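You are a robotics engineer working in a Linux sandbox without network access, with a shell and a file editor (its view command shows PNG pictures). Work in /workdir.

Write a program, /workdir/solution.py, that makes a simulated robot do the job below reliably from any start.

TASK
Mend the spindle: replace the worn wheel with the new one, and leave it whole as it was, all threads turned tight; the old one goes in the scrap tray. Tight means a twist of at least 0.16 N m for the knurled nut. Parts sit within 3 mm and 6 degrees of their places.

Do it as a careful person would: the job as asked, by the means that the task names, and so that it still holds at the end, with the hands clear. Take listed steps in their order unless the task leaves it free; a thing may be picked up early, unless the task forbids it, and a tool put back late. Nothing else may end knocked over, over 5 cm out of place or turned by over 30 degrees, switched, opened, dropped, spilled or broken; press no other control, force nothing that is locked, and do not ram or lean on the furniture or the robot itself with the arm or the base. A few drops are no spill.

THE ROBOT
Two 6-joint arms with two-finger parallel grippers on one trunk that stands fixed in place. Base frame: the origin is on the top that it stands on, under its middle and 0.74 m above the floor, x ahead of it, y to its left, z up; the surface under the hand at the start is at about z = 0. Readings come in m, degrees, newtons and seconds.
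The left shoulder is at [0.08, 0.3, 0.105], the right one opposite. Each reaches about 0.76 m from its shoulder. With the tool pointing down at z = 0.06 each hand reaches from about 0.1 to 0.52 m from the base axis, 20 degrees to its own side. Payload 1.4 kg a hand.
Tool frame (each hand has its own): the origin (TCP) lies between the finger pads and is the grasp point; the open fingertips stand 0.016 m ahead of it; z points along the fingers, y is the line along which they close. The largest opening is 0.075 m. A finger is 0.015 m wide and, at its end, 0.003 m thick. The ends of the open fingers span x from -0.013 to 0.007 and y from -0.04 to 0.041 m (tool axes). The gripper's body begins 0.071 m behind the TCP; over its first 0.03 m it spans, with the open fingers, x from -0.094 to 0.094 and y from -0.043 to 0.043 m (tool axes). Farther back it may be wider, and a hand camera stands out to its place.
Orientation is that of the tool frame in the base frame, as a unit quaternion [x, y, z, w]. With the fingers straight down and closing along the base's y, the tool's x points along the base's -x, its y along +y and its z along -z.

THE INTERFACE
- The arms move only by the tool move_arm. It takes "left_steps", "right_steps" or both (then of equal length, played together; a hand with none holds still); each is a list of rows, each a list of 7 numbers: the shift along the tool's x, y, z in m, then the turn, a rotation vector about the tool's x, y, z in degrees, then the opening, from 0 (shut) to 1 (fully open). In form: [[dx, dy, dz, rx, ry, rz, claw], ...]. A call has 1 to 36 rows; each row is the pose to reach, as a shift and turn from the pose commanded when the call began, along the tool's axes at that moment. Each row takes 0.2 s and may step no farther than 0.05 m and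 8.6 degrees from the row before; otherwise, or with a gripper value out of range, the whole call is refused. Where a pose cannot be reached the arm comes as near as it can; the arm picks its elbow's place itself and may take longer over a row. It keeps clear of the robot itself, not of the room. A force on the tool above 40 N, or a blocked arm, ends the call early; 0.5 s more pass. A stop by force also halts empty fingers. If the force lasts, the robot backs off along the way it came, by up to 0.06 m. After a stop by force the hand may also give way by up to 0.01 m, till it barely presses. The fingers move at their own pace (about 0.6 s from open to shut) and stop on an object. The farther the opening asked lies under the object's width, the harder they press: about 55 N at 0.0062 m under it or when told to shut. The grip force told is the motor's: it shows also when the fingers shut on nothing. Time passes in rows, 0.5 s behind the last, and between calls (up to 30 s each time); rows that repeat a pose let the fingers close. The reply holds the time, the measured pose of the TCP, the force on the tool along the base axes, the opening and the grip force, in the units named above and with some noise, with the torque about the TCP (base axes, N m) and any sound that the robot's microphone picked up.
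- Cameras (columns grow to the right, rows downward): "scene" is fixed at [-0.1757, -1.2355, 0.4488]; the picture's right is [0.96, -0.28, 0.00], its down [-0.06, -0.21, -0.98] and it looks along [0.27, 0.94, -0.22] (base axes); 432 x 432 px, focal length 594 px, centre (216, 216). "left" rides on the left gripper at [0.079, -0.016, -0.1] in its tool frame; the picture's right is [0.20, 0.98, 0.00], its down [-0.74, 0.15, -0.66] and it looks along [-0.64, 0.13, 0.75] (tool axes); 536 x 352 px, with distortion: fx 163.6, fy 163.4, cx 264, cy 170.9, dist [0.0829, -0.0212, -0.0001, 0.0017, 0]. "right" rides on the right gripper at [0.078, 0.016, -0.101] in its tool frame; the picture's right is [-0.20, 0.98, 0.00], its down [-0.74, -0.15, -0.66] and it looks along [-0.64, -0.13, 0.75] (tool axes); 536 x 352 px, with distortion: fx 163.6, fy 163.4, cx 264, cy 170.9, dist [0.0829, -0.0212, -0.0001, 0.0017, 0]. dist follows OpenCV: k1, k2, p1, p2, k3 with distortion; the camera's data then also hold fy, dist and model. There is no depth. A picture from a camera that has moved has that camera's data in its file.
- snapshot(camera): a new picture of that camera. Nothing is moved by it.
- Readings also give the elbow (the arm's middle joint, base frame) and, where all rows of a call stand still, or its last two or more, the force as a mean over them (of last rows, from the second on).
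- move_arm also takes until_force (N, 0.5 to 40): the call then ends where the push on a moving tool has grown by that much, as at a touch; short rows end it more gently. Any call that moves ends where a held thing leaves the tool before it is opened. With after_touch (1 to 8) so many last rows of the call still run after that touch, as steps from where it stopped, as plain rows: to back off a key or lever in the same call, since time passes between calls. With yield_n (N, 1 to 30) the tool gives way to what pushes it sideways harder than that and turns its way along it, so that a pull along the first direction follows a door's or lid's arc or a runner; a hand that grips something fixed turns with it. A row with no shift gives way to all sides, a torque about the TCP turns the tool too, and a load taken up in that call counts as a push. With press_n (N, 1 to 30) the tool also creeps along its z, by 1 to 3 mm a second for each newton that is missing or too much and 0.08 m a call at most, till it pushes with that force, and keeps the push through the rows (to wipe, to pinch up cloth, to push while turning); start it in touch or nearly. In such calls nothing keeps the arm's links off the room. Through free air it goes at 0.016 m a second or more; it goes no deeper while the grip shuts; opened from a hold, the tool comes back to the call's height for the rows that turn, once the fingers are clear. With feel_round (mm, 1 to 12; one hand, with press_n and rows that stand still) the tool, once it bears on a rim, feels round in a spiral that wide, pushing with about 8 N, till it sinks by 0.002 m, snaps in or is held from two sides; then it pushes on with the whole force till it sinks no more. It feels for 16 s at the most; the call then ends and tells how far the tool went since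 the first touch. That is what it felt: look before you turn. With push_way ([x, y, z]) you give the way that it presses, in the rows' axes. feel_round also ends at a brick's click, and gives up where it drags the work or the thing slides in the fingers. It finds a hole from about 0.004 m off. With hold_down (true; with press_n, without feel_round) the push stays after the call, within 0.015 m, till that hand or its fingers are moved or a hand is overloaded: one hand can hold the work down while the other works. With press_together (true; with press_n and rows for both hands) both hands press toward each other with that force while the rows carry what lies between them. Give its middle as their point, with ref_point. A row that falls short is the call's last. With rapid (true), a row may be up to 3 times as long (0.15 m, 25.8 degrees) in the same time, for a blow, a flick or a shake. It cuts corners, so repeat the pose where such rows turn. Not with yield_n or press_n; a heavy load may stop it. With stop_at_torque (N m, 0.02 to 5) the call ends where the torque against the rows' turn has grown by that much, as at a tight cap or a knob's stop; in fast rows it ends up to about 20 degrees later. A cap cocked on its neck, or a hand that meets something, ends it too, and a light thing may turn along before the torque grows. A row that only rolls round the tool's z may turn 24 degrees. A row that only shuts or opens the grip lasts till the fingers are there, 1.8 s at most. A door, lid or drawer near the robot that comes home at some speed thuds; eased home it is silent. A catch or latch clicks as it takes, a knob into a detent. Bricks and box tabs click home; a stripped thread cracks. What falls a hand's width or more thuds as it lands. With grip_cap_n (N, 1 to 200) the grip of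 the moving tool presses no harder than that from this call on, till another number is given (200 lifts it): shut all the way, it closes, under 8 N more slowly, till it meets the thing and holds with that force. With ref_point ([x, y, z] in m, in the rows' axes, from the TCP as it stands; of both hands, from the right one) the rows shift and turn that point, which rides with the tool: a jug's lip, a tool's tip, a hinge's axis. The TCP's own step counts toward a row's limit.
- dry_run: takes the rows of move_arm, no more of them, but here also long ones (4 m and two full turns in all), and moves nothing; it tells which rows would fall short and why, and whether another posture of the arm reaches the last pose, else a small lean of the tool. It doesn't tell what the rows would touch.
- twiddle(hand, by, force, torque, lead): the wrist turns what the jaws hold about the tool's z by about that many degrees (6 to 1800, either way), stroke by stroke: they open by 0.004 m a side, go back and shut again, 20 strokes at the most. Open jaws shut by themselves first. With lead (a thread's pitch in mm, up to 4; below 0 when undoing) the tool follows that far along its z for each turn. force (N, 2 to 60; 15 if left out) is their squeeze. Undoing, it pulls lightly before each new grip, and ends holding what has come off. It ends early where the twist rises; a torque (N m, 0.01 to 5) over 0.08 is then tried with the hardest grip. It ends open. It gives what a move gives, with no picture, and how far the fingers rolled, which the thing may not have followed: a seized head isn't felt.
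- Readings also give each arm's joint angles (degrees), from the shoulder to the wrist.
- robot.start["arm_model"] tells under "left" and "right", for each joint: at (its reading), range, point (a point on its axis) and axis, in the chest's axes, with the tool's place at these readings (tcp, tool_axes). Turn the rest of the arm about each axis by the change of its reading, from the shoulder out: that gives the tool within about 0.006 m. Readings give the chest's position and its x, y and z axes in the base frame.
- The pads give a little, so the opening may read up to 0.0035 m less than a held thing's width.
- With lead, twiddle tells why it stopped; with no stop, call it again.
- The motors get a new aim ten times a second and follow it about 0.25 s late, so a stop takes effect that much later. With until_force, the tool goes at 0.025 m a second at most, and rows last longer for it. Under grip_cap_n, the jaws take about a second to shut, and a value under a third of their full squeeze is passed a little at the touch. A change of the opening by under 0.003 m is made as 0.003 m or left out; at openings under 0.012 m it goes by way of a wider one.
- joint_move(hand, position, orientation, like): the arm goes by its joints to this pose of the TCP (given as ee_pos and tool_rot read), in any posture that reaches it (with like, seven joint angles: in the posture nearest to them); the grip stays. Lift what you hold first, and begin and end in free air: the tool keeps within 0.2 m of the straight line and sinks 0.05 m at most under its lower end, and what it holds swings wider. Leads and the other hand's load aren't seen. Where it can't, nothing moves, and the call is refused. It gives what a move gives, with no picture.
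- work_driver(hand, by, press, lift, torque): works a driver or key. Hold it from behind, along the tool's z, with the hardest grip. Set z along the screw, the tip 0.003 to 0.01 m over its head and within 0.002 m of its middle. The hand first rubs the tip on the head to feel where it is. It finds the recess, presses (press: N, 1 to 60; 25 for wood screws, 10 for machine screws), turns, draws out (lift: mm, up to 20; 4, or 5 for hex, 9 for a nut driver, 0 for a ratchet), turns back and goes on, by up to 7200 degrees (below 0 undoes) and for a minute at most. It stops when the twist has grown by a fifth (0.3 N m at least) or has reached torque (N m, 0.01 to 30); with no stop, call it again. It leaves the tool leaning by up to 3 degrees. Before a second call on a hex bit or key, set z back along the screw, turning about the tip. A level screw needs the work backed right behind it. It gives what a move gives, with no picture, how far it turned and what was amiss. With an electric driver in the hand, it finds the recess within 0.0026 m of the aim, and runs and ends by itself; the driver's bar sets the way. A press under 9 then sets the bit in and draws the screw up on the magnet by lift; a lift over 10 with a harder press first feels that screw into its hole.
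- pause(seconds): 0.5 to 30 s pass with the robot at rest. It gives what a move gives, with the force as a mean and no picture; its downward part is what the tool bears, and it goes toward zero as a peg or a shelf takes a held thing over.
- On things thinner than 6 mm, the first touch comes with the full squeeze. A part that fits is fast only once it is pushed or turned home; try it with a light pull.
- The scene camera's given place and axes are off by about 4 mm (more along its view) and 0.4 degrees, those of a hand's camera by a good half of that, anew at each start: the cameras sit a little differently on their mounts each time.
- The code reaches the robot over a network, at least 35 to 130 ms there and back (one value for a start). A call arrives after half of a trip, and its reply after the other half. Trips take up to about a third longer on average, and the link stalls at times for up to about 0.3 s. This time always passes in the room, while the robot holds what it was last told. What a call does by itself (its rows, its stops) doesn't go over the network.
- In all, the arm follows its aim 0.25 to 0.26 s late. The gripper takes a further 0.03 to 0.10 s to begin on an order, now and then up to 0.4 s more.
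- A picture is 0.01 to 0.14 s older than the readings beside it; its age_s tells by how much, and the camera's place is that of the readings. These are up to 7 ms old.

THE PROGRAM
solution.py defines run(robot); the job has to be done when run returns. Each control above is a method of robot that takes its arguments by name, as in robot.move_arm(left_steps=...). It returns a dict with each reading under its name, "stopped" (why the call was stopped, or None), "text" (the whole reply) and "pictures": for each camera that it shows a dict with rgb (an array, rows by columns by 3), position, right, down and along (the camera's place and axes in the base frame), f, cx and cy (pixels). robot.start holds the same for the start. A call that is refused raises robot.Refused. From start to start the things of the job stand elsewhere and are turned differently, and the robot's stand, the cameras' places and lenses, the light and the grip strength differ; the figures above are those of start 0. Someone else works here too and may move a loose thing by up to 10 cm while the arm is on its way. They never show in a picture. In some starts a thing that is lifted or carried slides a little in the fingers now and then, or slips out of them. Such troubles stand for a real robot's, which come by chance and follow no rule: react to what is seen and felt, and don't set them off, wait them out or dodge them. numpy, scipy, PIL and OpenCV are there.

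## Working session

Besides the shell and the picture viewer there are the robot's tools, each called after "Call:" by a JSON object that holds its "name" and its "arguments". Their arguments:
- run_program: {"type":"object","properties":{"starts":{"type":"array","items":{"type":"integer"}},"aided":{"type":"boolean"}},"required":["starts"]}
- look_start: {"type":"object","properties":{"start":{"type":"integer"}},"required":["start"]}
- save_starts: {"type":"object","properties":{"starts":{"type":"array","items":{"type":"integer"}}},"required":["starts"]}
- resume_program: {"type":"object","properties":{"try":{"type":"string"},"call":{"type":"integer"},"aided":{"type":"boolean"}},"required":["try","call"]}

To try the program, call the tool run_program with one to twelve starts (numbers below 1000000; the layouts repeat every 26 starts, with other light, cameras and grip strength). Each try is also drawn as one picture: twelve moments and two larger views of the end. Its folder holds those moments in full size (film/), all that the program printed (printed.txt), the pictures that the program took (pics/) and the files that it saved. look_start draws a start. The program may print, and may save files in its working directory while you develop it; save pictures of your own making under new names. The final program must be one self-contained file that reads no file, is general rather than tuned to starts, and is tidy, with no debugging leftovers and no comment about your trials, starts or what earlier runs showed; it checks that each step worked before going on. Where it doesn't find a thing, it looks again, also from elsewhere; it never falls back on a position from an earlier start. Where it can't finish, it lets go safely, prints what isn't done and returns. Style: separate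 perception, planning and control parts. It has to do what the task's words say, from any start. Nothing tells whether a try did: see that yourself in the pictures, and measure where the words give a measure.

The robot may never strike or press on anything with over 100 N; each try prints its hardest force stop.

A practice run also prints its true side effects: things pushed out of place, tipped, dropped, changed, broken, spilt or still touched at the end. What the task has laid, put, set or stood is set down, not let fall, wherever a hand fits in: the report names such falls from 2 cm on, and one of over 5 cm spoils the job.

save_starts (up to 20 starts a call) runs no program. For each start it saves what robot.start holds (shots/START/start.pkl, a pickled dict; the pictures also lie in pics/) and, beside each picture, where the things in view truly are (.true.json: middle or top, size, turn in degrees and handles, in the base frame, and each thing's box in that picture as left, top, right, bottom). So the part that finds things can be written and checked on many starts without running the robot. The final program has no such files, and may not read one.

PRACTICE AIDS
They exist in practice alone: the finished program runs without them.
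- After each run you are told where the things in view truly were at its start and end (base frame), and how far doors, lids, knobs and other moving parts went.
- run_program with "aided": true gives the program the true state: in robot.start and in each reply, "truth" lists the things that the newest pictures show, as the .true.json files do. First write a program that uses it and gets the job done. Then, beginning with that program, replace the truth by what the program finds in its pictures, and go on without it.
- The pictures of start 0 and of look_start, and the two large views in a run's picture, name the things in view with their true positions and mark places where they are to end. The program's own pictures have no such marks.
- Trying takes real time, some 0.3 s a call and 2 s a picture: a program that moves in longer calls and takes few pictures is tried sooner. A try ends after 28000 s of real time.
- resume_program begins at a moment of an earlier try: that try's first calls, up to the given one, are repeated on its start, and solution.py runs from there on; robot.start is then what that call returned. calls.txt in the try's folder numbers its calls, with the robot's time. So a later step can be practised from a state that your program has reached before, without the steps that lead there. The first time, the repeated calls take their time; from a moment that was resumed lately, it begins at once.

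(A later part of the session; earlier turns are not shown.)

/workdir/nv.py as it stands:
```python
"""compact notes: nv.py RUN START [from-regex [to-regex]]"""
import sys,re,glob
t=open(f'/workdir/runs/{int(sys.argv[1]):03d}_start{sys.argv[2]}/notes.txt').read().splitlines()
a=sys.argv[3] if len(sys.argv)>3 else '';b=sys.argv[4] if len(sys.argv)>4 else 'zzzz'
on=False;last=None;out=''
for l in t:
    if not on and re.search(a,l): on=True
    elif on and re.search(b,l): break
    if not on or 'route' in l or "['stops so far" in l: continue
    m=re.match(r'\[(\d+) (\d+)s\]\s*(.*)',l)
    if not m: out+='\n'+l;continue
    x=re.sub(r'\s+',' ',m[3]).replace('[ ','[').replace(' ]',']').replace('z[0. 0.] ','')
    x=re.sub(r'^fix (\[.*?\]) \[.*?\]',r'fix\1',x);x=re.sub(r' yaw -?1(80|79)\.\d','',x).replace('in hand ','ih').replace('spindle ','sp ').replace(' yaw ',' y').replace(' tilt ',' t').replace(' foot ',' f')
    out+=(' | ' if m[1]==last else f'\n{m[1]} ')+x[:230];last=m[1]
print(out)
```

```bash
cd /workdir && cat src/p5_plan.py
```

```text
# ======================================================================================
# Planning
# ======================================================================================

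TOOL_DOWN = np.diag([-1.0, 1.0, -1.0])
WORK_RADIUS = 0.48
YAWS = np.arange(-180, 180, 10.0)
SPARE_TILTS = (8, 0, -10, -20, -30, 35, 42)
TURNING_TILTS = (-32, 38)
RIGHTING_TILTS = (60, 45, -30, 75, -42, 30)
# The height of a part's foot when it is clear of the shaft, and how far over a part or the tray the hand waits.
CLEAR = SHAFT_TOP + 0.014
HOVER = 0.04
TRAY_HOVER = 0.055
DRAW = 0.04
# Postures that a way may pass: the reach from the arm's base, the height and the tilt of the tool.
STOPOVERS = ((0.2, 0.13, 10), (0.16, 0.2, 14), (0.2, 0.21, 20), (0.3, 0.08, 18), (0.3, 0.16, 20), (0.28, 0.23, 25),
             (0.17, 0.27, 31), (0.22, 0.29, 35), (0.33, 0.31, 42))


def tool_axes(yaw, tilt):
    """The fingers point down and lean by `tilt` toward the heading `yaw`; the camera is behind them."""
    return turn(yaw * EZ) @ turn(-tilt * EY) @ TOOL_DOWN


def grasp_on(part, yaw, tilt):
    """The tool's pose in a part's frame."""
    axes = tool_axes(yaw, tilt)
    return pose(part.pad * EZ - axes @ PAD, axes)


class Arm:
    """Kinematics of one arm. Its joints: heading, shoulder, elbow, wrist pitch, wrist yaw, roll."""

    SHOULDER_OUT, UPPER, FORE, WRIST = 0.02, 0.264, np.array([0.245, 0.0, 0.06]), 0.074
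    TOOL = pose((0.166, 0, -0.044), turn(90 * EY))

    def __init__(self, model, chest):
        self.base = np.add(chest, [*model["point"][0][:2], model["point"][1][2]])
        ranges = np.delete(np.array(model["range"], float), 2, axis=0)
        ranges[0] = np.abs(ranges[0]).min() * np.array([-1, 1])
        ranges[4] -= 90
        self.low, self.high = ranges.T

    def heading_to(self, point):
        return heading(point - self.base)

    def distance_to(self, point):
        return np.linalg.norm((point - self.base)[..., :2], axis=-1)

    def joints(self, tool):
        """The joint angles for a tool pose, or None if the arm is too short."""
        wrist = tool @ inverse(self.TOOL)
        azimuth = self.heading_to(wrist[:3, 3])
        pitch, yaw, roll = Rotation.from_matrix(turn(-azimuth * EZ) @ wrist[:3, :3]).as_euler("YZX", degrees=True)
        out = self.distance_to(wrist[:3, 3]) - self.SHOULDER_OUT - self.WRIST * np.cos(np.radians(pitch))
        up = wrist[2, 3] - self.base[2] + self.WRIST * np.sin(np.radians(pitch))
        span, fore = np.hypot(out, up), np.linalg.norm(self.FORE)
        if not 0.05 < span < self.UPPER + fore:
            return None
        at_shoulder = np.arccos((self.UPPER ** 2 + span ** 2 - fore ** 2) / (2 * self.UPPER * span))
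        at_elbow = np.arccos((self.UPPER ** 2 + fore ** 2 - span ** 2) / (2 * self.UPPER * fore))
        shoulder = np.degrees(np.arctan2(out, up) - at_shoulder)
        elbow = np.degrees(np.pi - at_elbow + np.arctan2(self.FORE[2], self.FORE[0]))
        return np.array([azimuth, shoulder, elbow, pitch + 90 - shoulder - elbow, yaw, roll])

    def slack(self, joints):
        """How far the nearest joint is from its limit, or the elbow from being stretched."""
        return min(np.min(joints - self.low), np.min(self.high - joints), (joints[2] - 22) / 4)

    def chain(self, joints):
        """For rows of joint angles: the tool poses, and balls that cover the links from the wrist back."""
        def about(axis, angles):
            return turn(np.outer(angles, axis))

        q = np.atleast_2d(joints).T
        upper = about(EZ, q[0]) @ about(EY, q[1])
        fore = upper @ about(EY, q[2] - 90)
        link = fore @ about(EY, q[3])
        shoulder = self.base + self.SHOULDER_OUT * radial(q[0])
        elbow = shoulder + self.UPPER * upper[..., 2]
        knuckle = elbow + fore @ self.FORE
        wrist = np.tile(np.eye(4), (len(knuckle), 1, 1))
        wrist[:, :3, 3] = knuckle + self.WRIST * link[..., 0]
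        wrist[:, :3, :3] = link @ about(EZ, q[4]) @ about(EX, q[5])
        centres = [wrist[:, :3, 3] + 0.05 * link[..., 2]]
        centres += [knuckle + s * (elbow - knuckle) for s in np.arange(5) / 5]
        centres += [elbow + s * (shoulder - elbow) for s in np.arange(7) / 6]
        balls = np.stack(centres, axis=1)
        return wrist @ self.TOOL, np.concatenate([balls, np.full((*balls.shape[:2], 1), 0.042)], axis=2)

    def tool(self, joints):
        return self.chain(joints)[0][0]

    def posture(self, azimuth, reach, height, tilt):
        return self.joints(pose((self.base + reach * radial(azimuth)) * [1, 1, 0] + height * EZ,
                                tool_axes(azimuth, tilt)))

    def balls(self, joints, on_tool):
        """For rows of joint angles: the balls that ride on the tool, and those of the links."""
        tools, links = self.chain(joints)
        moved = np.tile(on_tool, (len(tools), 1, 1))
        moved[..., :3] = np.einsum("nij,kj->nki", tools[:, :3, :3], on_tool[:, :3]) + tools[:, None, :3, 3]
        return moved, links


def calibrate(arm, bearings):
    """Where the spindle stands in an arm's own terms, and how far its joints are from their readings.

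    A bearing is a pair of joint readings and the tool's pose in the spindle's frame.
    """
    joints, tools = map(np.array, zip(*bearings))

    def misses(x):
        miss = arm.chain(joints + [0, *x[4:]])[0] - standing(x, x[3], x[2]) @ tools
        return np.concatenate([miss[:, :3, 3].ravel() / 0.002, miss[:, :3, :3].ravel() / 0.012,
                               x[4:] / [2, 2, 2, 3, 3], [x[2] / 0.005]])

    first = arm.tool(joints[0]) @ inverse(tools[0])
    x = least_squares(misses, [*first[:2, 3], 0, yaw_of(first), 0, 0, 0, 0, 0], loss="soft_l1", x_scale="jac").x
    return standing(x, x[3], x[2]), x[4:]


def outside(excess):
    """The signed distance from a box-like shape, given how far a point exceeds it along each axis."""
    return np.linalg.norm(np.maximum(excess, 0), axis=-1) + np.minimum(excess.max(-1), 0)


def from_post(points, foot, radius, top):
    across = np.linalg.norm(points[..., :2] - foot[:2], axis=-1)
    return outside(np.stack([across - radius, points[..., 2] - top], axis=-1))


def from_solid(points, solid):
    if isinstance(solid, Box):
        return outside(np.abs(points - solid.centre) - solid.half)
    return np.maximum(from_post(points, solid.centre, solid.radius, solid.high), -points[..., 2])


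def from_balls(points, balls):
    return np.min(np.linalg.norm(points[..., None, :] - balls[..., None, :, :3], axis=-1) - balls[..., None, :, 3], -1)


def from_trunk(points):
    """The trunk is a round foot with a mast that leans back."""
    mast = unit(np.array([-0.3, 0.0, 1.0]))
    off_mast = np.linalg.norm(np.cross(points - 0.06 * EZ, mast), axis=-1) - 0.03
    return np.minimum(from_post(points, np.zeros(2), 0.052, 0.08), off_mast)


def from_arm_foot(points, base):
    """An arm stands on a post and a flat plate."""
    plate = outside(np.abs(points - base * [1, 1, 0]) - [0.038, 0.105, 0.045])
    return np.minimum(from_post(points, base, 0.042, 0.12), plate)


class Bench:
    """What is known of the things on the table.

    By name, `stack` holds the parts on the spindle with their heights, `loose` the other things with their places,
    and `lost` the points near which things have to be looked for again.
    """

    def __init__(self):
        self.arms = []
        self.spindle = None
        self.leaflets = []
        self.bare = np.zeros(TABLE.shape[:2], bool)
        self.stack = {part.name: (part, part.seat) for part in STACK}
        self.loose = {}
        self.lost = {}

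    def place_of(self, thing):
        if thing.name in self.stack:
            return raised(self.spindle, self.stack[thing.name][1])
        return self.loose.get(thing.name, (thing, None))[1]

    def as_it_lies(self, thing):
        return {**self.stack, **self.loose}.get(thing.name, (thing, None))[0]

    def forget(self, thing):
        for entries in (self.stack, self.loose, self.lost):
            entries.pop(thing.name, None)

    def without(self, thing):
        twin = copy(self)
        twin.stack, twin.loose, twin.lost = dict(self.stack), dict(self.loose), dict(self.lost)
        twin.forget(thing)
        return twin

    def enter(self, thing, place):
        self.forget(thing)
        if is_round(thing) and not is_tipped(place):
            place = standing(apply(place, thing.pad * EZ), yaw_of(place), place[2, 3])
        self.loose[thing.name] = (thing, place)

    def enter_on_spindle(self, part, height):
        self.forget(part)
        self.stack[part.name] = (part, height)

    def from_shaft(self, place):
        return np.linalg.norm((place - self.spindle)[:2, 3])

    def things(self, skip):
        """(solids, place) of all that may hide the thing `skip`."""
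        return ([(spindle_solids(self.stack.values()), self.spindle)] + [(LEAFLET, place) for place in self.leaflets]
                + [(thing.solids, place) for thing, place in self.without(skip).without(TRAY).loose.values()])

    def distance(self, points, skip=()):
        """How far points are from the nearest thing, other than the table and the things named in `skip`."""
        gaps = [from_trunk(points)] + [from_arm_foot(points, arm.base) for arm in self.arms]
        planes = LEAFLET[0].planes
        gaps += [np.max(apply(inverse(place), points) @ planes[:, :3].T + planes[:, 3], -1) for place in self.leaflets]
        things = [(thing.solids, place) for thing, place in self.loose.values() if thing.name not in skip]
        if self.spindle is not None:
            stack = [entry for name, entry in self.stack.items() if name not in skip]
            things.append((spindle_solids(stack), self.spindle))
        for solids, place in things:
            local = apply(inverse(place), points)
            gaps += [from_solid(local, solid) for solid in solids]
        return np.min(gaps, axis=0)


def shortest_route(nodes, is_free):
    """The shortest free chain of the given joint angles from the first to the second, or None."""
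    cost = np.linalg.norm((nodes[:, None] - nodes) * [1, 1.5, 1.5, 0.7, 0.7, 0.4], axis=2) + 8
    free = set()
    for _ in range(500):
        length, onward = dijkstra(cost, indices=1, return_predecessors=True)
        if np.isinf(length[0]):
            break
        route = [0]
        while route[-1] != 1:
            route.append(onward[route[-1]])
        for a, b in zip(route, route[1:]):
            if (a, b) not in free and not is_free(joint_steps(nodes[a], nodes[b], 2.5)):
                cost[a, b] = cost[b, a] = np.inf
                break
            free.add((a, b))
        else:
            return nodes[route]
    return None


def plan_route(hand, start, goal):
    """Joint angles between which the arm goes from the start to the goal, clear of everything; or None."""
    arm, on_tool = hand.arm, hand.tool_balls(loaded=True)
    ends = hand.clearance([start, goal], on_tool)
    stops = [arm.joints(raised(arm.tool(end), lift)) for end in (start, goal) for lift in (0.03, 0.06, 0.1, 0.15)]
    for middle in np.linspace(start, goal, 6):
        for reach, height, tilt in STOPOVERS:
            stops.append(arm.posture(middle[0], reach, height, tilt))
            stops.append(np.concatenate([stops[-1][:4], middle[4:]]))
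    stops = np.unique(np.round(hand.limited([joints for joints in stops if joints is not None], 2.5)), axis=0)
    for margin in (0.025, 0.015, 0.007):
        def clear(path):
            eased = [gap - 0.002 + max(0.04 * margin, -0.1 * gap) * np.abs(path - end).max(1)
                     for gap, end in zip(ends, (start, goal))]
            return hand.clearance(path, on_tool) >= np.minimum(margin, np.minimum(*eased))

        route = shortest_route(np.vstack([start, goal, stops[clear(stops)]]), lambda path: clear(path).all())
        if route is not None:
            note("  route", hand.side, len(route), margin, ends.round(3), goal.round())  #dbg
            return route
    return None


def joint_steps(a, b, step):
    return np.linspace(a, b, int(np.abs(b - a).max() / step) + 2)[1:]


def ease(hand, part, grasp, place, yaws, rise):
    """For each yaw of a part at a place: how well the hand gets there from `rise` over it; -inf if it doesn't."""
    scores = np.full(len(yaws), -np.inf)
    on_tool = hand.tool_balls(part.gap)
    skip = [part.name] * (not is_tipped(place)) + [TRAY.name] * bool(lies_in_tray(hand.bench, place))
    for k, yaw in enumerate(yaws):
        tool = turned_to(place, yaw) @ grasp
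        path = [hand.arm.joints(raised(tool, lift)) for lift in (0, 0.02, max(0.03, rise / 2), rise)]
        slack = min(map(hand.slack, path))
        if slack > 2.5 and all(np.abs(path[0] - joints).max() > 8 for joints in hand.barred):
            gap = hand.clearance(path, on_tool, skip, floor=0.0 if part is GUARD else -0.03).min()
            if gap > -0.003:
                scores[k] = np.interp(gap, [-0.003, 0.005, 0.02], [-1, 0.3, 1]) + min(slack, 8) / 20
                scores[k] -= abs(path[0][5]) / 200
    return scores


def rise_over(bench, part, place):
    """How far over a place a part has to be lifted before it travels."""
    if place[2, 3] > HOUSING_TOP - 0.01:
        return CLEAR - (HOUSING_TOP if is_tipped(place) else place[2, 3])
    if part is GUARD and is_tipped(place):
        return HOVER + 0.03
    return TRAY_HOVER if lies_in_tray(bench, place) else HOVER


def landings(hand, goal):
    """The places at the goal where the hand can put the part that it holds, as (score, place); best first."""
    bench, part, grasp, found = hand.bench, hand.part, inverse(hand.held), []
    tilt = -np.degrees(np.arcsin(hand.held[0, 2]))
    if goal == "spindle":
        places = [raised(bench.spindle, part.seat)] if min(part.tilts) - 7 < tilt < max(part.tilts) + 7 else []
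    elif goal == "tray":
        places = [bench.place_of(TRAY) @ pose((x, 0, TRAY_FLOOR)) for x in (0, -0.025, 0.025)]
    elif goal == "rim":
        places = [] if min(TURNING_TILTS) + 7 < tilt < max(TURNING_TILTS) - 7 else parking_spots(hand, bench, part)
        tipping = pose(axes=turn((tilt - (-37 if tilt > 0 else 47)) * EY))
        grasp = raised(tipping, half_height(part, tipping)) @ raised(grasp, -part.height / 2)
    else:
        places = parking_spots(hand, bench, part)
    for rank, place in enumerate(places):
        yaws = np.array([yaw_of(place)]) if part is GUARD and goal == "spindle" else YAWS
        scores = ease(hand, part, grasp, place, yaws, rise_over(bench, part, place))
        if part is GUARD:
            # Best it faces the arm as it does on the spindle.
            swing = hand.arm.heading_to(place[:3, 3]) - hand.arm.heading_to(bench.spindle[:3, 3])
            scores -= np.abs(wrap(yaws - yaw_of(bench.spindle) - swing)) / 100
        if np.isfinite(scores.max()):
            tool = turned_to(place, yaws[scores.argmax()]) @ grasp
            found.append((scores.max() - 0.1 * rank, tool @ hand.held))
    return sorted(found, key=lambda landing: -landing[0])


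def plan_landing(hand, start, goal):
    """The best place at the goal to which the held part can be carried from the joint angles `start`, or None."""
    for _, place in landings(hand, goal):
        over = hand.solve(raised(place, rise_over(hand.bench, hand.part, place)) @ inverse(hand.held))
        if plan_route(hand, start, over) is not None:
            return place
    return None


def plan_grasp(hands, bench, part, goal):
    """The hand and the tool's pose with which a part is best taken in order to bring it to the goal, or None.

    A part that lies awkwardly is taken in whatever way will do, to be put down in a better place first.
    """
    if is_tipped(bench.place_of(part)):
        return best_grasp(hands, bench, part, "table", RIGHTING_TILTS, least=-9) if part is GUARD else None
    tilts = part.tilts if part.name in bench.stack else part.tilts + SPARE_TILTS
    return (best_grasp(hands, bench, part, goal, TURNING_TILTS if goal == "rim" else part.tilts, least=0.4)
            or best_grasp(hands, bench, part, "table", tilts, least=-9))


def best_grasp(hands, bench, part, goal, tilts, least):
    place, plans = bench.place_of(part), []
    rise = rise_over(bench, part, place)
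    for hand in hands:
        for rank, tilt in enumerate(tilts):
            grasp = raised(grasp_on(part, 0, tilt), 0.003 if is_tipped(place) else 0)
            scores = ease(hand, part, grasp, place, YAWS, max(rise, HOVER))
            scores[scores < least] = -np.inf
            if part is GUARD and goal == "spindle":
                scores += ease(hand, part, grasp, raised(bench.spindle, part.seat),
                               YAWS + yaw_of(bench.spindle) - yaw_of(place), CLEAR - part.seat)
            tool = turned_to(place, YAWS[scores.argmax()]) @ grasp
            score = scores.max() - 0.1 * min(rank, 3) - hand.arm.distance_to(bench.spindle[:3, 3])
            if goal != "table" and np.isfinite(score):
                score += max((there for there, _ in landings(hand.holding(part, tool, place), goal)), default=-np.inf)
            if np.isfinite(score):
                plans.append((score, hand, tool))
    for _, hand, tool in sorted(plans, key=lambda plan: -plan[0]):
        lifted = hand.solve(raised(tool, rise))
        if (plan_route(hand, hand.joints, lifted) is not None
                and plan_landing(hand.holding(part, tool, place), lifted, goal) is not None):
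            return hand, tool
    return None


def plan_draw(hands, bench, part):
    """The hand, its pose with the fingertips on a fallen part, and the way to draw that into the open; or None.

    A tipped part is drawn along its axis, which lays it on a face.
    """
    place, plans = bench.place_of(part), []
    top = top_of(part, place)
    ways = DRAW * radial(heading(place[:3, 2]) + np.arange(0, 360, 180 if is_tipped(place) else 30))
    for way in ways:
        room = bench.distance(top - 0.005 * EZ + np.outer((0.5, 1, 1.5), way), [part.name]) - part.radius
        if room.min() < -0.004 or floor_at(bench, pose(top + 1.5 * way)) != floor_at(bench, pose(top)):
            continue
        for hand, tilt in product(hands, (0, 15, -15, 30)):
            tip = pose(axes=tool_axes(0, tilt)) @ pose(-FINGERTIP)
            scores = np.minimum(*(ease(hand, part._replace(gap=0.002), tip, pose(end), YAWS, HOVER)
                                  for end in (top, top + way)))
            if np.isfinite(scores.max()):
                plans.append((scores.max() + 50 * room.mean(), hand, standing(top, YAWS[scores.argmax()], top[2]) @ tip, way))
    return max(plans, key=lambda plan: plan[0])[1:] if plans else None


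def parking_spots(hand, bench, part):
    """Places on the bare table with room round them, within easy reach and near the spindle; best first."""
    room = distance_transform_edt(bench.bare) * CELL - part.radius
    gap = bench.distance(TABLE + 0.01 * EZ) - part.radius
    score = (np.minimum(room, 0.05) + np.interp(gap, (0, 0.07, 0.14), (0, 0.07, 0.095))
             - 0.5 * np.maximum(np.abs(hand.arm.distance_to(TABLE) - 0.315) - 0.065, 0)
             - (0.02 if part is GUARD else 0.08) * np.linalg.norm(TABLE - bench.spindle[:3, 3], axis=-1))
    score[(room < 0.012) | (gap < 0.025) | ~around(bench.spindle[:3, 3], WORK_RADIUS - 0.05)] = -np.inf
    spots = []
    while len(spots) < 8 and np.isfinite(score.max()):
        spots.append(standing(TABLE.reshape(-1, 3)[score.argmax()]))
        score[around(spots[-1][:3, 3], 0.04)] = -np.inf
    return spots


def stroke_yaws(hand, bench):
    """The tool's yaws, in rising order, through which the hand can turn the nut in one stroke."""
    yaws = hand.arm.heading_to(bench.spindle[:3, 3]) + np.linspace(-60, 60, 17)
    free = np.isfinite(ease(hand, NUT, grasp_on(NUT, 0, NUT.tilts[0]), raised(bench.spindle, NUT.seat), yaws, 0.018))
    runs = np.split(np.flatnonzero(free), np.flatnonzero(np.diff(np.flatnonzero(free)) > 1) + 1)
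    return yaws[max(runs, key=len)]


def lies_in_tray(bench, place):
    tray = bench.place_of(TRAY)
    return tray is not None and np.all(np.abs((inverse(tray) @ place)[:2, 3]) < TRAY.solids[0].half[:2])


def floor_at(bench, place):
    """The height of the surface on which a loose part at that place stands."""
    if np.all(np.abs((inverse(bench.spindle) @ place)[:2, 3]) < HOUSING[0].half[:2]):
        return HOUSING_TOP
    return TRAY_FLOOR if lies_in_tray(bench, place) else 0.0
```

```bash
cd /workdir && cat src/p7_lookout.py; cat mk.py; cat src/dev.py
```

```text
class Lookout:
    """Takes the pictures and keeps the bench up to date with them."""

    # Postures for looking round: the heading toward the other arm, the reach, the height and the tilt.
    POSTS = ((-45, 0.2, 0.23, 20), (0, 0.2, 0.23, 20), (30, 0.17, 0.205, 14), (75, 0.18, 0.24, 22),
             (55, 0.2, 0.3, 36))
    MORE_POSTS = ((-85, 0.18, 0.24, 22), (-25, 0.17, 0.205, 14), (60, 0.17, 0.205, 14), (110, 0.18, 0.24, 22))

    def __init__(self, robot, hands, bench):
        self.robot, self.hands, self.bench = robot, hands, bench

    def tour(self, hand, posts):
        """Bring the hand to each of the postures that it can get to."""
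        hand.other.rest()
        if hand.part is None:
            hand.opening = FULL_OPENING
        for azimuth, *posture in posts:
            joints = hand.arm.posture(-azimuth * hand.outward, *posture)
            if hand.slack(joints) > -4:
                with suppress(NoWay):
                    hand.travel(joints)
                    yield hand

    def survey(self):
        """Find the things of the job, and calibrate the cameras and the arms on the way."""
        bench, shots, frames = self.bench, [], []
        for hand in self.hands:
            hand.move(pose(hand.now[:3, 3] * [1, 1, 0] + [-0.02, 0, 0.22], tool_axes(hand.joints[0], 25)), 0.15)
        for posts in (self.POSTS, self.MORE_POSTS):
            for hand in self.hands:
                own = [(hand.look().picture, hand.told.joints(hand.read)) for _ in self.tour(hand, posts)]
                shots += [(hand, *shot) for shot in own]
                hand.mount = find_mount([picture for picture, _ in own], hand.mount)
                hand.bearings = find_bearings(own, hand.told, hand.mount)
                if hand.bearings:
                    frames.append(calibrate(hand.told, hand.bearings)[0])
                    note("survey", hand.side, hand.mount[:3, 3], len(hand.bearings), fmt(frames[-1]))  #dbg
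            if frames:
                break
        else:
            raise Trouble("the spindle was not found")
        middle = np.mean(frames, axis=0)
        bench.spindle = standing(middle[:3, 3], yaw_of(middle))
        for hand in self.hands:
            if hand.bearings:
                hand.recalibrate()
                note("  arm", hand.arm.base, hand.offset.round(1))  #dbg
        views = [hand_view(picture, hand.arm.tool(readings + hand.offset), hand.mount, FULL_OPENING)
                 for hand, picture, readings in shots]
        bench.leaflets = find_leaflets(views, bench.spindle)
        bench.bare = np.any([bare_table(view) for view in views], axis=0)
        note("spindle", fmt(bench.spindle), tru("guard"), "leaflets", [fmt(l) for l in bench.leaflets], tru("leaflet"))  #dbg
        views.append(self.scene_view())
        for thing in (TRAY, NEW_WHEEL):
            if not self.find(thing, views):
                self.seek(thing)

    def scene_view(self):
        picture = Picture(self.robot.snapshot(camera="scene")["pictures"]["scene"])
        return View(picture, picture.given)

    def find(self, thing, views, region=None, known=()):
        """Enter where the views show a loose thing, given the sightings `known`. False if they don't show it."""
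        def sightings(method, things):
            return [sighting for view, face, (floor, cells) in product(views, things, floors)
                    for sighting in method(view, face, cells, floor)
                    if abs(floor - floor_at(bench, sighting.place)) < 0.015]

        bench = self.bench
        region = around(bench.spindle[:3, 3], WORK_RADIUS) if region is None else region
        floors = ((0.0, region), (HOUSING_TOP, region & around(bench.spindle[:3, 3], 0.09)))
        views = [view.behind(bench.things(thing)) for view in views]
        found = [*known, *sightings(search, faces(thing))]
        if thing is not TRAY and all(sighting.support < CERTAIN for sighting in found):
            found += sightings(search_fallen, [thing])
        if found:
            bench.enter(*likeliest(found, thing)[:2])
        note("  find", thing.name, [(fmt(s.place), round(s.support, 2), s.count, "UD" * (s.thing[-1] is True)) for s in sorted(found, key=likelihood)[::-1][:2]], tru(thing.name))  #dbg
        return bool(found)

    def seek(self, thing):
        """Look for a thing: on the spindle if a hand is there, near where it was lost, and then all round."""
        bench = self.bench
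        point = bench.lost.get(thing.name, bench.spindle[:3, 3])
        hands = sorted(self.hands, key=lambda hand: hand.arm.distance_to(point))
        for hand in hands:
            if thing is not TRAY and bench.from_shaft(hand.now) < 0.05:
                with suppress(Trouble):
                    self.height_on_spindle(hand, thing)
                    return
        rounds = [(hand, self.posts_near(hand, point)) for hand in hands if hand.arm.distance_to(point) < 0.5]
        for hand, posts in rounds + [(hand, sorted(self.POSTS + self.MORE_POSTS)) for hand in hands]:
            for _ in self.tour(hand, posts):
                if self.find(thing, [self.look(hand)], around(point, 0.25) | around(bench.spindle[:3, 3], WORK_RADIUS)):
                    return
        if not self.find(thing, [self.scene_view()]):
            raise Trouble(f"the {thing.name} was not found")

    @staticmethod
    def posts_near(hand, point):
        azimuth = -hand.outward * hand.arm.heading_to(point)
        reaches = np.clip(hand.arm.distance_to(point) - np.array([0.05, 0.12, 0.12]), 0.16, 0.35)
        return [(azimuth + aside, reach, 0.195, np.interp(reach, (0.16, 0.35), (13, 27)))
                for aside, reach in zip((0, -20, 20), reaches)]

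    def miss(self, thing, view):
        """A loose thing is not where it was. One that isn't round needs a look of its own, even if it shows."""
        bench = self.bench
        if not self.find(thing, [view], around(bench.place_of(thing)[:3, 3], 0.16)) or not is_round(thing):
            bench.lost[thing.name] = bench.place_of(thing)[:3, 3]

    def look(self, hand):
        """Take a picture; note how the held part sits, and which loose things have been moved."""
        view = hand.look()
        if hand.part is not None:
            held = find_in_hand(view, hand.part, hand.mount, hand.held)
            if held is not None:
                if apart(held, hand.held)[0] > 0.0025 or apart(held, hand.held)[1] > 3: note("SLID", fmt(hand.held), "->", fmt(held))  #dbg
                hand.held = held
            view = view.behind([(hand.part.solids, hand.load)])
        for thing, place in list(self.bench.loose.values()):
            if is_gone(view.behind(self.bench.things(thing)), thing, place):
                self.miss(thing, view)
        return view

    def look_at_spindle(self, hand, without=None):
        """Take a picture and correct the hand's pose by where the spindle shows."""
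        stack = [(part, height) for part, height in self.bench.stack.values() if part is not without]
        for _ in range(2):
            view = self.look(hand)
            hidden = view.behind([(without.solids, self.bench.place_of(without))] if without else [])
            seen = find_spindle_again(hidden, self.bench.spindle, stack, hand.now)
            if seen is not None:
                was = hand.now  #dbg
                hand.anchor(seen)
                note("  fix", ((hand.now - was)[:3, 3] * 1e3).round(1), turn_of(hand.now @ inverse(was)).round(1), *(("load", fmt(inverse(self.bench.spindle) @ hand.load), "held", fmt(hand.held), tru(hand.part.name)) if hand.part else ()))  #dbg
                return View(view.picture, hand.now @ hand.mount, view.screens)
        raise Trouble("the spindle could not be made out")

    def look_at(self, hand, thing):
        """The place of a loose thing that should be near the hand."""
        bench, place = self.bench, self.bench.place_of(thing)
        view = self.look(hand)
        guess = standing(place[:3, 3], yaw_of(place), floor_at(bench, place) if thing is not TRAY else 0.0)
        if thing is GUARD and (lean(place) > 3 or place[2, 3] > 0.02):
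            sightings = [sight_fallen(view.behind(bench.things(thing)), thing, place, guess[2, 3])]
        else:
            sightings = [sight(view.behind(bench.things(thing)), face, guess, 0.006) for face in faces(thing)]
        best = likeliest(sightings, thing)
        note("  look at", thing.name, fmt(best.place), [(round(s.support, 2), s.count) for s in sightings], tru(thing.name))  #dbg
        if convincing(best, CERTAIN if is_round(thing) else FAIR) and is_tipped(best.place) == is_tipped(place):
            bench.enter(best.thing, best.place)
        elif is_round(thing) and convincing(best, WEAK if apart(best.place, guess)[0] < 0.006 else FAIR):
            self.find(thing, [view], around(place[:3, 3], 0.05), [best])
        else:
            self.miss(thing, view)
        if thing.name in bench.lost or bench.as_it_lies(thing) is not thing:
            raise Trouble(f"the {thing.name} does not lie as it did")
        return bench.place_of(thing)

    def height_on_spindle(self, hand, part):
        """How high the foot of a part that should be on the spindle is."""
        bench = self.bench
        if part.name not in bench.stack:
            bench.enter_on_spindle(part, part.seat)
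        with suppress(Trouble):
            view = self.look_at_spindle(hand, without=part)
            for heights in ([bench.stack[part.name][1]], np.arange(part.seat, part.entry + 0.005, 0.005)):
                place = find_on_spindle(view, part, bench.spindle, heights)
                if place is not None:
                    bench.enter_on_spindle(part, max(place[2, 3], part.seat))
                    return bench.stack[part.name][1]
        bench.forget(part)
        bench.lost[part.name] = bench.spindle[:3, 3]
        raise Trouble(f"the {part.name} is not on the spindle")


"""mk.py dev | final | resume RUN START CALL [extra.py]"""
import sys,glob,pickle,base64,zlib
src=''.join(open(f).read() for f in sorted(glob.glob('/workdir/src/p*.py')))
m=sys.argv[1]
if m=='final': out=''.join(l for l in src.splitlines(True) if not l.rstrip().endswith('#dbg'))
else:
    out=src
    if m=='resume':
        ck=pickle.load(open(glob.glob(f'/workdir/runs/{int(sys.argv[2]):03d}_start{sys.argv[3]}/log.pkl')[0],'rb'))['ck'];print(list(ck))
        out+=f'_BLOB = {base64.b64encode(zlib.compress(ck[int(sys.argv[4])]))!r}\n_Job = Job\n_run0 = run\ndef run(robot):\n    global Job\n    j = restore(robot, _BLOB); Job = lambda r: j\n    _run0(robot)\n'
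    for f in sys.argv[2:]:
        if f.endswith('.py'): out+=open(f).read()
    out+=open('/workdir/src/dev.py').read()
compile(out,'s','exec');open('/workdir/solution.py','w').write(out);print(len(out.splitlines()),'lines')
import pickle as _pk, time as _tm, traceback as _tb
np.set_printoptions(precision=4, suppress=True, linewidth=200, legacy="1.25")
_LOG, _TXT, _FITS, _ST = [], [], [], {"n": 0, "t": 0, "truth": {}}
def note(*a): _TXT.append(f"[{_ST['n']} {_ST['t']:.0f}s] " + " ".join(str(x) for x in a))
def fmt(T): return f"{(T[:3,3]*1e3).round(1)} z{np.degrees(T[:2,2]).round(1)} yaw {heading(T[:3,0]):.1f}"
def tru(n):
    t = _ST["truth"].get({"guard": "wheel guard", "nut": "knurled nut", "flange": "wheel flange", "tray": "scrap tray"}.get(n, n))
    return f"T{t['centre'][:2]} foot {t['foot_top_z'][0]} yaw {t['yaw']:.0f} tilt {t['tilt']}" if t else ""
_CK = {}
def checkpoint(j):
    b = j.bench
    _CK[_ST["n"]] = _pk.dumps(dict(start={k: v for k, v in j.hand.robot.start.items() if k not in ("pictures", "truth")}, todo=len(j.to_do), hand=j.hand.side, spindle=b.spindle, leaflets=b.leaflets, bare=b.bare, lost=b.lost, ud=[k for k, v in {**b.stack, **b.loose}.items() if v[0][-1] is True], stack={k: v[1] for k, v in b.stack.items()}, loose={k: v[1] for k, v in b.loose.items()},
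        hands=[dict({k: v for k, v in h.__dict__.items() if k not in ("robot", "bench", "told", "arm", "other", "part", "gripped", "reply")}, base=h.arm.base, part=h.part and h.part.name, reply={k: v for k, v in h.reply.items() if k not in ("pictures", "truth")}) for h in j.hands]))
def restore(robot, blob):
    import base64, zlib
    d = _pk.loads(zlib.decompress(base64.b64decode(blob))); N = {t.name: t for t in (*STACK, NEW_WHEEL, TRAY)}
    N.update({k: turned_over(N[k]) for k in d.get("ud", [])})
    pic = dict(rgb=np.zeros((4, 4, 3)), f=1, cx=0, cy=0, right=EX, down=EY, along=EZ, position=EX)
    robot.start = dict(d["start"], pictures=dict(left=pic, right=pic)); j = Job(robot); b = j.bench
    b.spindle, b.leaflets, b.bare = d["spindle"], d["leaflets"], d["bare"]; b.stack = {k: (N[k], v) for k, v in d["stack"].items()}; b.loose = {k: (N[k], v) for k, v in d["loose"].items()}
    b.lost = d.get("lost", {})
    for h, s in zip(j.hands, d["hands"]):
        h.arm.base = s.pop("base"); h.__dict__.update(s); h.gripped = h.part = N.get(s["part"])
        if h.side == d["hand"]: j.hand = h
    j.to_do = j.to_do[len(j.to_do) - d["todo"]:]; j.lookout.survey = lambda: None
    return j
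_STD = {h+k for h in ('left_','right_') for k in ('ee_pos','tool_rot','wrist_force','wrist_torque','width','gripper_force','joint angles','elbow','mean force')} | {'text','clock','truth','pictures','chest position','chest axes','stopped','taken','stops so far',"left joints allow a turn about the tool's z of","right joints allow a turn about the tool's z of"}
class _Rec:
    def __init__(s, r):
        s._r = r; s.start = r.start; s.Refused = r.Refused; s._see(r.start); _LOG.append(dict(n=0, name="start", kw={}, r=r.start))
    def _see(s, r):
        for t in r.get("truth", []): _ST["truth"][t["name"]] = t
        for c, p in r.get("pictures", {}).items(): p["id"] = (_ST["n"], c)
    def __getattr__(s, name):
        def call(**kw):
            r = getattr(s._r, name)(**kw); _ST["n"] += 1; _ST["t"] = r.get("clock", _ST["t"]); s._see(r)
            _LOG.append(dict(n=_ST["n"], name=name, kw=kw, r=r))
            ex = [l for l in r["text"].split("\n") if l.split(":")[0] not in _STD]
            if ex: note("EXTRA", ex)
            return r
        return call
_pi = Picture.__init__
def _pinit(s, d): _pi(s, d); s.id = d.get("id")
Picture.__init__ = _pinit
_VIEWS = []
_hl = Hand.look
def _hlook(h):
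    v = _hl(h); b = h.bench
    _VIEWS.append(dict(id=v.picture.id, camera=v.camera, mount=h.mount, width=h.width, part=h.part and h.part.name, held=h.held, spindle=b.spindle, leaflets=b.leaflets, stack={k: x[1] for k, x in b.stack.items()}, loose={k: x[1] for k, x in b.loose.items()}))
    return v
Hand.look = _hlook
_run = run
def run(robot):
    t0 = _tm.time()
    try: _run(_Rec(robot))
    except Exception:
        note(_tb.format_exc()); print(_tb.format_exc()[-400:])
    finally:
        note("real", round(_tm.time() - t0))
        open("notes.txt", "w").write("\n".join(_TXT) + "\n"); _pk.dump(dict(log=_LOG, views=_VIEWS, ck=_CK), open("log.pkl", "wb"))
```

```bash
cd /workdir && for s in 63 69 72; do echo == $s; grep -E "tighten|stroke" runs/027_start$s/notes.txt | tail -24 | cut -c1-150; done
```

```text
== 63
[319 561s]   stroke 3 True 0.1287 0.0325 [-1.0, -0.3, 2.7] [-0.2, 0.06, 0.05]
[324 572s]   stroke 4 True 0.1283 0.0325 [-0.5, 0.3, 0.5] [-0.17, 0.02, 0.09]
[328 583s]   stroke 5 True 0.1278 0.0325 [0.1, -1.5, 2.4] [-0.15, 0.06, 0.02]
[332 594s]   stroke 6 True 0.1273 0.0325 [-0.1, -1.3, 0.8] [0.06, -0.09, 0.06]
[337 606s]   stroke 7 True 0.1268 0.0325 [-0.3, 0.0, 0.0] [-0.08, 0.07, 0.08]
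[341 616s]   stroke 8 True 0.1263 0.0325 [-0.7, -1.4, 0.1] [0.06, -0.02, 0.04]
[345 628s]   stroke 9 True 0.1258 0.0325 [-1.3, -2.2, 0.3] [0.0, 0.01, 0.05]
[350 639s]   stroke 10 True 0.1253 0.0325 [1.2, 0.0, 1.8] [-0.11, 0.05, 0.08]
[354 650s]   stroke 11 True 0.1248 0.0325 [0.8, 1.3, 1.5] [0.08, 0.05, 0.09]
[358 661s]   stroke 12 True 0.1243 0.0325 [-0.4, -0.9, -0.1] [-0.09, 0.07, 0.06]
[363 672s]   stroke 13 True 0.1237 0.0325 [0.3, -0.9, 0.2] [-0.07, 0.09, 0.08]
[367 683s]   stroke 14 True 0.1232 0.0325 [0.2, -0.1, 1.0] [-0.21, -0.01, 0.02]
[371 694s]   stroke 15 True 0.1227 0.0325 [-0.8, -2.9, 0.4] [0.06, -0.09, 0.08]
[376 706s]   stroke 16 True 0.1223 0.0325 [-0.1, 0.1, -0.2] [-0.1, -0.04, 0.04]
[380 717s]   stroke 17 True 0.1218 0.0325 [0.1, -0.5, 0.5] [-0.04, 0.04, 0.07]
[385 727s]   stroke 18 False 0.1213 0.0325 [-0.1, 0.1, -0.3] [0.03, 0.05, -0.02]
[390 733s]   tighten 1.5 0.2 -0.06 [0.3, 0.3, -0.8] [-0.07, 0.08, 0.2]
[391 733s]   tighten 3.0 1.1 -0.06 [0.9, 0.8, 0.1] [0.0, -0.07, 0.26]
[392 734s]   tighten 4.5 2.3 -0.06 [0.1, -0.7, -1.5] [0.21, -0.07, 0.34]
[393 735s]   tighten 6.0 3.3 -0.06 [0.1, 0.5, -0.7] [0.14, -0.32, 0.26]
[394 736s]   tighten 7.5 5.2 -0.06 [0.4, 0.2, -0.5] [-0.01, 0.1, 0.25]
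[395 737s]   tighten 9.0 6.6 -0.06 [1.3, 0.3, 1.0] [0.13, -0.11, 0.36]
[396 737s]   tighten 10.5 8.1 -0.06 [1.4, 2.2, 0.9] [-0.13, 0.12, 0.34]
[397 738s]   tighten 12.0 8.7 -0.06 [2.2, 1.1, 1.2] [-0.07, 0.08, 0.56]
== 69
[439 874s]   stroke 17 True 0.1218 0.0327 [-1.1, -0.1, 2.0] [-0.11, 0.05, 0.06]
[444 884s]   stroke 18 False 0.1213 0.0327 [0.8, -0.4, -1.6] [0.01, 0.0, -0.02]
[449 890s]   tighten 1.5 0.3 0.01 [-0.2, -1.6, 0.2] [0.0, 0.13, 0.2]
[450 891s]   tighten 3.0 1.0 0.01 [0.9, -1.2, -0.8] [0.05, 0.1, 0.24]
[451 892s]   tighten 4.5 2.9 0.01 [-0.5, 0.0, 0.1] [0.1, 0.03, 0.17]
[452 892s]   tighten 6.0 4.0 0.01 [0.0, -1.3, -0.1] [0.06, 0.01, 0.27]
[453 893s]   tighten 7.5 5.7 0.01 [1.1, -0.8, -1.2] [0.05, 0.07, 0.29]
[454 894s]   tighten 9.0 7.1 0.01 [1.4, -0.5, -0.1] [0.05, 0.02, 0.29]
[455 895s]   tighten 10.5 8.4 0.01 [2.3, 0.4, 0.7] [0.07, 0.07, 0.32]
[456 896s]   tighten 12.0 9.8 0.01 [0.7, -0.6, -0.2] [0.05, 0.07, 0.33]
[457 896s]   tighten 13.5 11.2 0.01 [1.2, 0.1, 0.4] [0.0, 0.04, 0.37]
[458 897s]   tighten 15.0 11.9 0.01 [1.3, 0.3, 0.1] [-0.05, 0.04, 0.41]
[459 898s]   tighten 16.5 13.3 0.01 [0.9, 0.6, -0.9] [-0.05, 0.03, 0.41]
[460 899s]   tighten 18.0 14.8 0.01 [1.1, 0.0, 0.3] [-0.02, 0.08, 0.44]
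[461 900s]   tighten 19.5 16.5 0.01 [1.6, 0.2, -0.6] [-0.08, 0.09, 0.36]
[462 900s]   tighten 21.0 18.0 0.01 [0.8, -0.1, -0.4] [-0.02, 0.03, 0.37]
[463 901s]   tighten 22.5 19.4 0.01 [-1.5, -0.5, -0.4] [-0.08, -0.01, 0.3]
[464 902s]   tighten 24.0 21.3 0.01 [1.2, 1.8, -0.5] [-0.1, 0.19, 0.3]
[465 903s]   tighten 25.5 23.6 0.01 [1.0, -0.2, -0.2] [-0.11, 0.15, 0.23]
[466 904s]   tighten 27.0 26.1 0.01 [0.7, -1.1, -0.3] [-0.06, 0.1, 0.1]
[467 904s]   tighten 28.5 27.1 0.01 [0.1, -0.3, -0.9] [-0.05, 0.18, 0.14]
[468 905s]   tighten 30.0 27.6 0.01 [1.3, 2.4, 0.4] [-0.09, 0.14, 0.21]
[469 906s]   tighten 31.5 28.5 0.01 [1.5, -0.1, 0.9] [-0.08, 0.09, 0.35]
[470 907s]   tighten 33.0 29.4 0.01 [2.0, 1.0, 1.9] [-0.06, 0.12, 0.53]
== 72
[295 459s]   stroke 0 True 0.129 0.032 [-1.1, 1.3, 2.2] [-0.59, 0.06, 0.07]
[300 470s]   stroke 1 True 0.129 0.0324 [-0.4, -1.8, -0.2] [-0.14, -0.02, 0.07]
[304 481s]   stroke 2 True 0.1285 0.0324 [0.6, -2.1, -0.6] [-0.14, 0.02, 0.07]
[308 492s]   stroke 3 True 0.128 0.0324 [-1.7, -3.7, 0.2] [0.08, -0.09, 0.05]
[313 502s]   stroke 4 True 0.1276 0.0326 [0.0, 0.8, 3.1] [-0.13, 0.02, 0.05]
[317 513s]   stroke 5 True 0.1271 0.0326 [-1.0, -0.7, 0.8] [-0.17, 0.04, 0.06]
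[321 524s]   stroke 6 True 0.1266 0.0324 [-0.3, -1.6, 0.0] [0.01, 0.04, 0.04]
[326 535s]   stroke 7 True 0.1259 0.0326 [-0.9, -2.7, 0.2] [0.07, -0.03, 0.07]
[330 546s]   stroke 8 True 0.1254 0.0328 [0.3, -0.4, 1.1] [-0.12, 0.05, 0.09]
[334 556s]   stroke 9 True 0.1249 0.0326 [0.4, -1.3, -0.4] [-0.02, 0.02, 0.05]
[339 567s]   stroke 10 True 0.1247 0.0326 [-0.2, -1.2, -0.2] [-0.17, -0.03, 0.07]
[343 578s]   stroke 11 True 0.1242 0.0328 [-0.6, -2.9, -2.1] [0.02, -0.02, 0.09]
[347 589s]   stroke 12 True 0.1237 0.0328 [0.4, 1.5, 2.7] [-0.16, 0.02, 0.06]
[352 600s]   stroke 13 True 0.1232 0.0328 [-0.7, -2.5, 0.5] [0.0, -0.03, 0.05]
[356 610s]   stroke 14 True 0.1227 0.0328 [0.0, -2.2, -0.7] [-0.02, -0.04, 0.08]
[360 621s]   stroke 15 True 0.1222 0.0328 [-0.9, -1.8, -0.6] [0.01, 0.02, 0.09]
[365 632s]   stroke 16 True 0.1217 0.0328 [-1.4, -3.1, -1.8] [0.11, -0.03, 0.06]
[369 642s]   stroke 17 True 0.1212 0.0328 [1.0, 1.1, 0.5] [-0.13, 0.05, 0.08]
[374 654s]   stroke 18 False 0.1207 0.0322 [0.4, -0.5, -0.5] [0.04, 0.01, -0.03]
[379 661s]   tighten 1.5 -0.1 -0.01 [1.8, 0.3, 0.9] [-0.06, 0.13, 0.31]
[380 662s]   tighten 3.0 1.1 -0.01 [2.6, -0.3, -0.1] [0.02, 0.33, 0.29]
[381 662s]   tighten 4.5 2.3 -0.01 [1.8, -0.6, 0.8] [0.02, 0.39, 0.34]
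[382 663s]   tighten 6.0 2.4 -0.01 [3.1, 1.3, 0.9] [-0.06, 0.25, 0.5]
```

```bash
cd /workdir && python3 nv.py 27 69 "STEP worn" "STEP new" | cut -c1-260 | head -90
```

```text
175 STEP worn wheel tray
178 sp 0.91 235 | fix[2.8 -1.1 -6.]
180 sp 0.85 224 | fix[-0.5 0.4 -0.3]
184 ih[(0.8, 84)] | took left 0.0528 [5.1 -0.7 25.4] z[-19.5 -0.1] T[0.2, -0.069] f0.146 y-90 t0
185 EXTRA ['heard: thud', 'stopped in row 8 (left hand): the held thing left the tool; the commanded pose is now the measured one'] | STOP left stopped in row 8 (left hand): the held thing left the tool; the commanded pose is now the measured one 0.1822 35.9
186 resync (0.00029999999999998545, 0.10943788032618118) 0.0 | TROUBLE the worn wheel slipped out of the fingers
187 STEP worn wheel tray
189 find worn wheel [('[239.2 85.7 1.1] y0.0', 0.76, 59, '')] T[0.228, 0.09] f0.0 y-137 t90
191 look at worn wheel [241.2 79.4 8.1] y0.0 [(0.47, 35)] T[0.228, 0.09] f0.0 y-137 t90 | find worn wheel [('[246.4 74.9 3.7] y0.0', 0.66, 46, '')] T[0.228, 0.09] f0.0 y-137 t90
193 look at worn wheel [243.9 77.4 4.7] y0.0 [(0.66, 49)] T[0.228, 0.09] f0.0 y-137 t90 | find worn wheel [('[222.5 99.7 29.8] z[39.5 -41.5] y91.8', 0.93, 134, ''), ('[243.9 77.3 4.7] y0.0', 0.66, 49, '')] T[0.228, 0.09] f0.0 y-137 t90
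195 look at worn wheel [236.3 89.7 3.8] y91.8 [(0.41, 45)] T[0.229, 0.091] f-0.002 y43 t90 | find worn wheel [('[223.7 102.4 28.1] z[39.1 -41.9] y-85.1', 0.97, 89, '')] T[0.229, 0.091] f-0.002 y43 t90 | DRAW left [235.2 90. 70.6] y130.0 [-0.0276 0.029 0.]
199 STOP left None 0.0311 7.2
200 resync (0.002619160170741771, 0.8088903537431325) 0.0026
202 find worn wheel [('[226.3 104.5 28.2] z[39.1 -41.9] y8.8', 0.97, 93, ''), ('[241.8 88. 2.8] y-0.0', 0.59, 60, '')] T[0.231, 0.093] f-0.005 y43 t90 | TROUBLE the fingers did not get round the worn wheel | STEP worn wheel tray
204 look at worn wheel [240.4 91.4 2.2] y8.8 [(0.42, 45)] T[0.231, 0.093] f-0.005 y43 t90 | find worn wheel [('[226.1 105.9 28.3] z[39.5 -41.5] y-79.5', 0.97, 91, '')] T[0.231, 0.093] f-0.005 y43 t90 | DRAW left [237.7 93.5 70.7] y130.0 [0.0273 -0.0292 -0.]
210 find worn wheel [('[225.5 106.3 28.3] z[39.4 -41.5] y-39.3', 0.91, 77, '')] T[0.232, 0.093] f-0.005 y43 t90
212 look at worn wheel [241.5 89.4 1.8] y-39.3 [(0.46, 45)] T[0.232, 0.093] f-0.005 y43 t90 | find worn wheel [('[226.4 105.1 28.2] z[39.3 -41.7] y-126.2', 0.97, 87, '')] T[0.232, 0.093] f-0.005 y43 t90 | DRAW left [238. 92.7 70.7] y130.0 [0.0275 -0.029 -0.]
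218 find worn wheel [('[225.6 106.5 28.3] z[38.5 -42.4] y-32.3', 0.92, 79, '')] T[0.232, 0.093] f-0.005 y43 t90
220 look at worn wheel [240.8 88.7 1.4] y-32.3 [(0.47, 47)] T[0.232, 0.093] f-0.005 y43 t90 | find worn wheel [('[226. 104.4 28.3] z[39.2 -41.8] y-77.4', 0.97, 87, '')] T[0.232, 0.093] f-0.005 y43 t90 | DRAW left [237.6 92. 70.7] y130.0 [0.0269 -0.0296 -0.]
227 find worn wheel [('[225.2 105.2 28.2] z[38.9 -42.1] y-67.2', 0.92, 79, '')] T[0.231, 0.092] f-0.004 y43 t90 | TROUBLE the fingers did not get round the worn wheel | STEP worn wheel tray
229 look at worn wheel [239.7 90.5 2.6] y-67.2 [(0.4, 43)] T[0.231, 0.092] f-0.004 y43 t90 | find worn wheel [('[226.1 104.1 28.1] z[39. -42.] y-31.1', 0.97, 88, '')] T[0.231, 0.092] f-0.004 y43 t90 | DRAW left [237.6 91.6 70.5] y130.0 [0.0271 -0.0294 -0.]
235 find worn wheel [('[226.4 106. 28.1] z[38.8 -42.1] y-38.6', 0.92, 79, '')] T[0.232, 0.092] f-0.005 y43 t90
237 look at worn wheel [241.4 88.6 2.] y-38.6 [(0.42, 44)] T[0.232, 0.092] f-0.005 y43 t90 | find worn wheel [('[226.6 104. 28.1] z[38.9 -42.1] y-94.4', 0.96, 84, '')] T[0.232, 0.092] f-0.005 y43 t90 | DRAW left [238.1 91.5 70.7] y130.0 [0.0271 -0.0294 -0.]
243 find worn wheel [('[225.7 105. 28.1] z[39. -41.9] y-69.3', 0.92, 79, '')] T[0.232, 0.092] f-0.004 y43 t90
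245 look at worn wheel [239.9 89.6 3.] y-69.3 [(0.37, 40)] T[0.232, 0.092] f-0.004 y43 t90 | find worn wheel [('[226.5 103.4 28.1] z[38.7 -42.2] y-93.8', 0.96, 86, '')] T[0.232, 0.092] f-0.004 y43 t90 | DRAW left [237.9 90.9 70.7] y130.0 [0.0272 -0.0293 -0.]
252 find worn wheel [('[265.1 62.9 0.9] y0.0', 0.91, 103, '')] T[0.26, 0.061] f0.0 y-37 t0 | TROUBLE the fingers did not get round the worn wheel | STEP worn wheel tray
254 look at worn wheel [266.3 60.9 2.4] y0.0 [(0.88, 106)] T[0.26, 0.061] f0.0 y-37 t0
257 look at worn wheel [266.7 60.2 1.4] y-0.0 [(0.78, 109)] T[0.26, 0.061] f0.0 y-37 t0
262 ih[(0.86, 86)] | took left 0.0525 [4.4 -0.7 24.3] z[-19.5 0.2] T[0.258, 0.062] f0.034 y-37 t1
264 ih[(0.72, 44), (0.74, 50)] | look at tray [252.4 246.8 2.3] y76.4 [(0.8, 158)] T[0.244, 0.244] f0.0 y-104 t0
269 down -0.005 [250.5 246.6 7.7] z[0.3 -0.] y-0.4 [-1.3, 0.0, 9.2]
273 look at worn wheel [250.7 247.6 6.9] y-0.4 [(0.85, 57)] T[0.243, 0.245] f0.004 y32 t0
```

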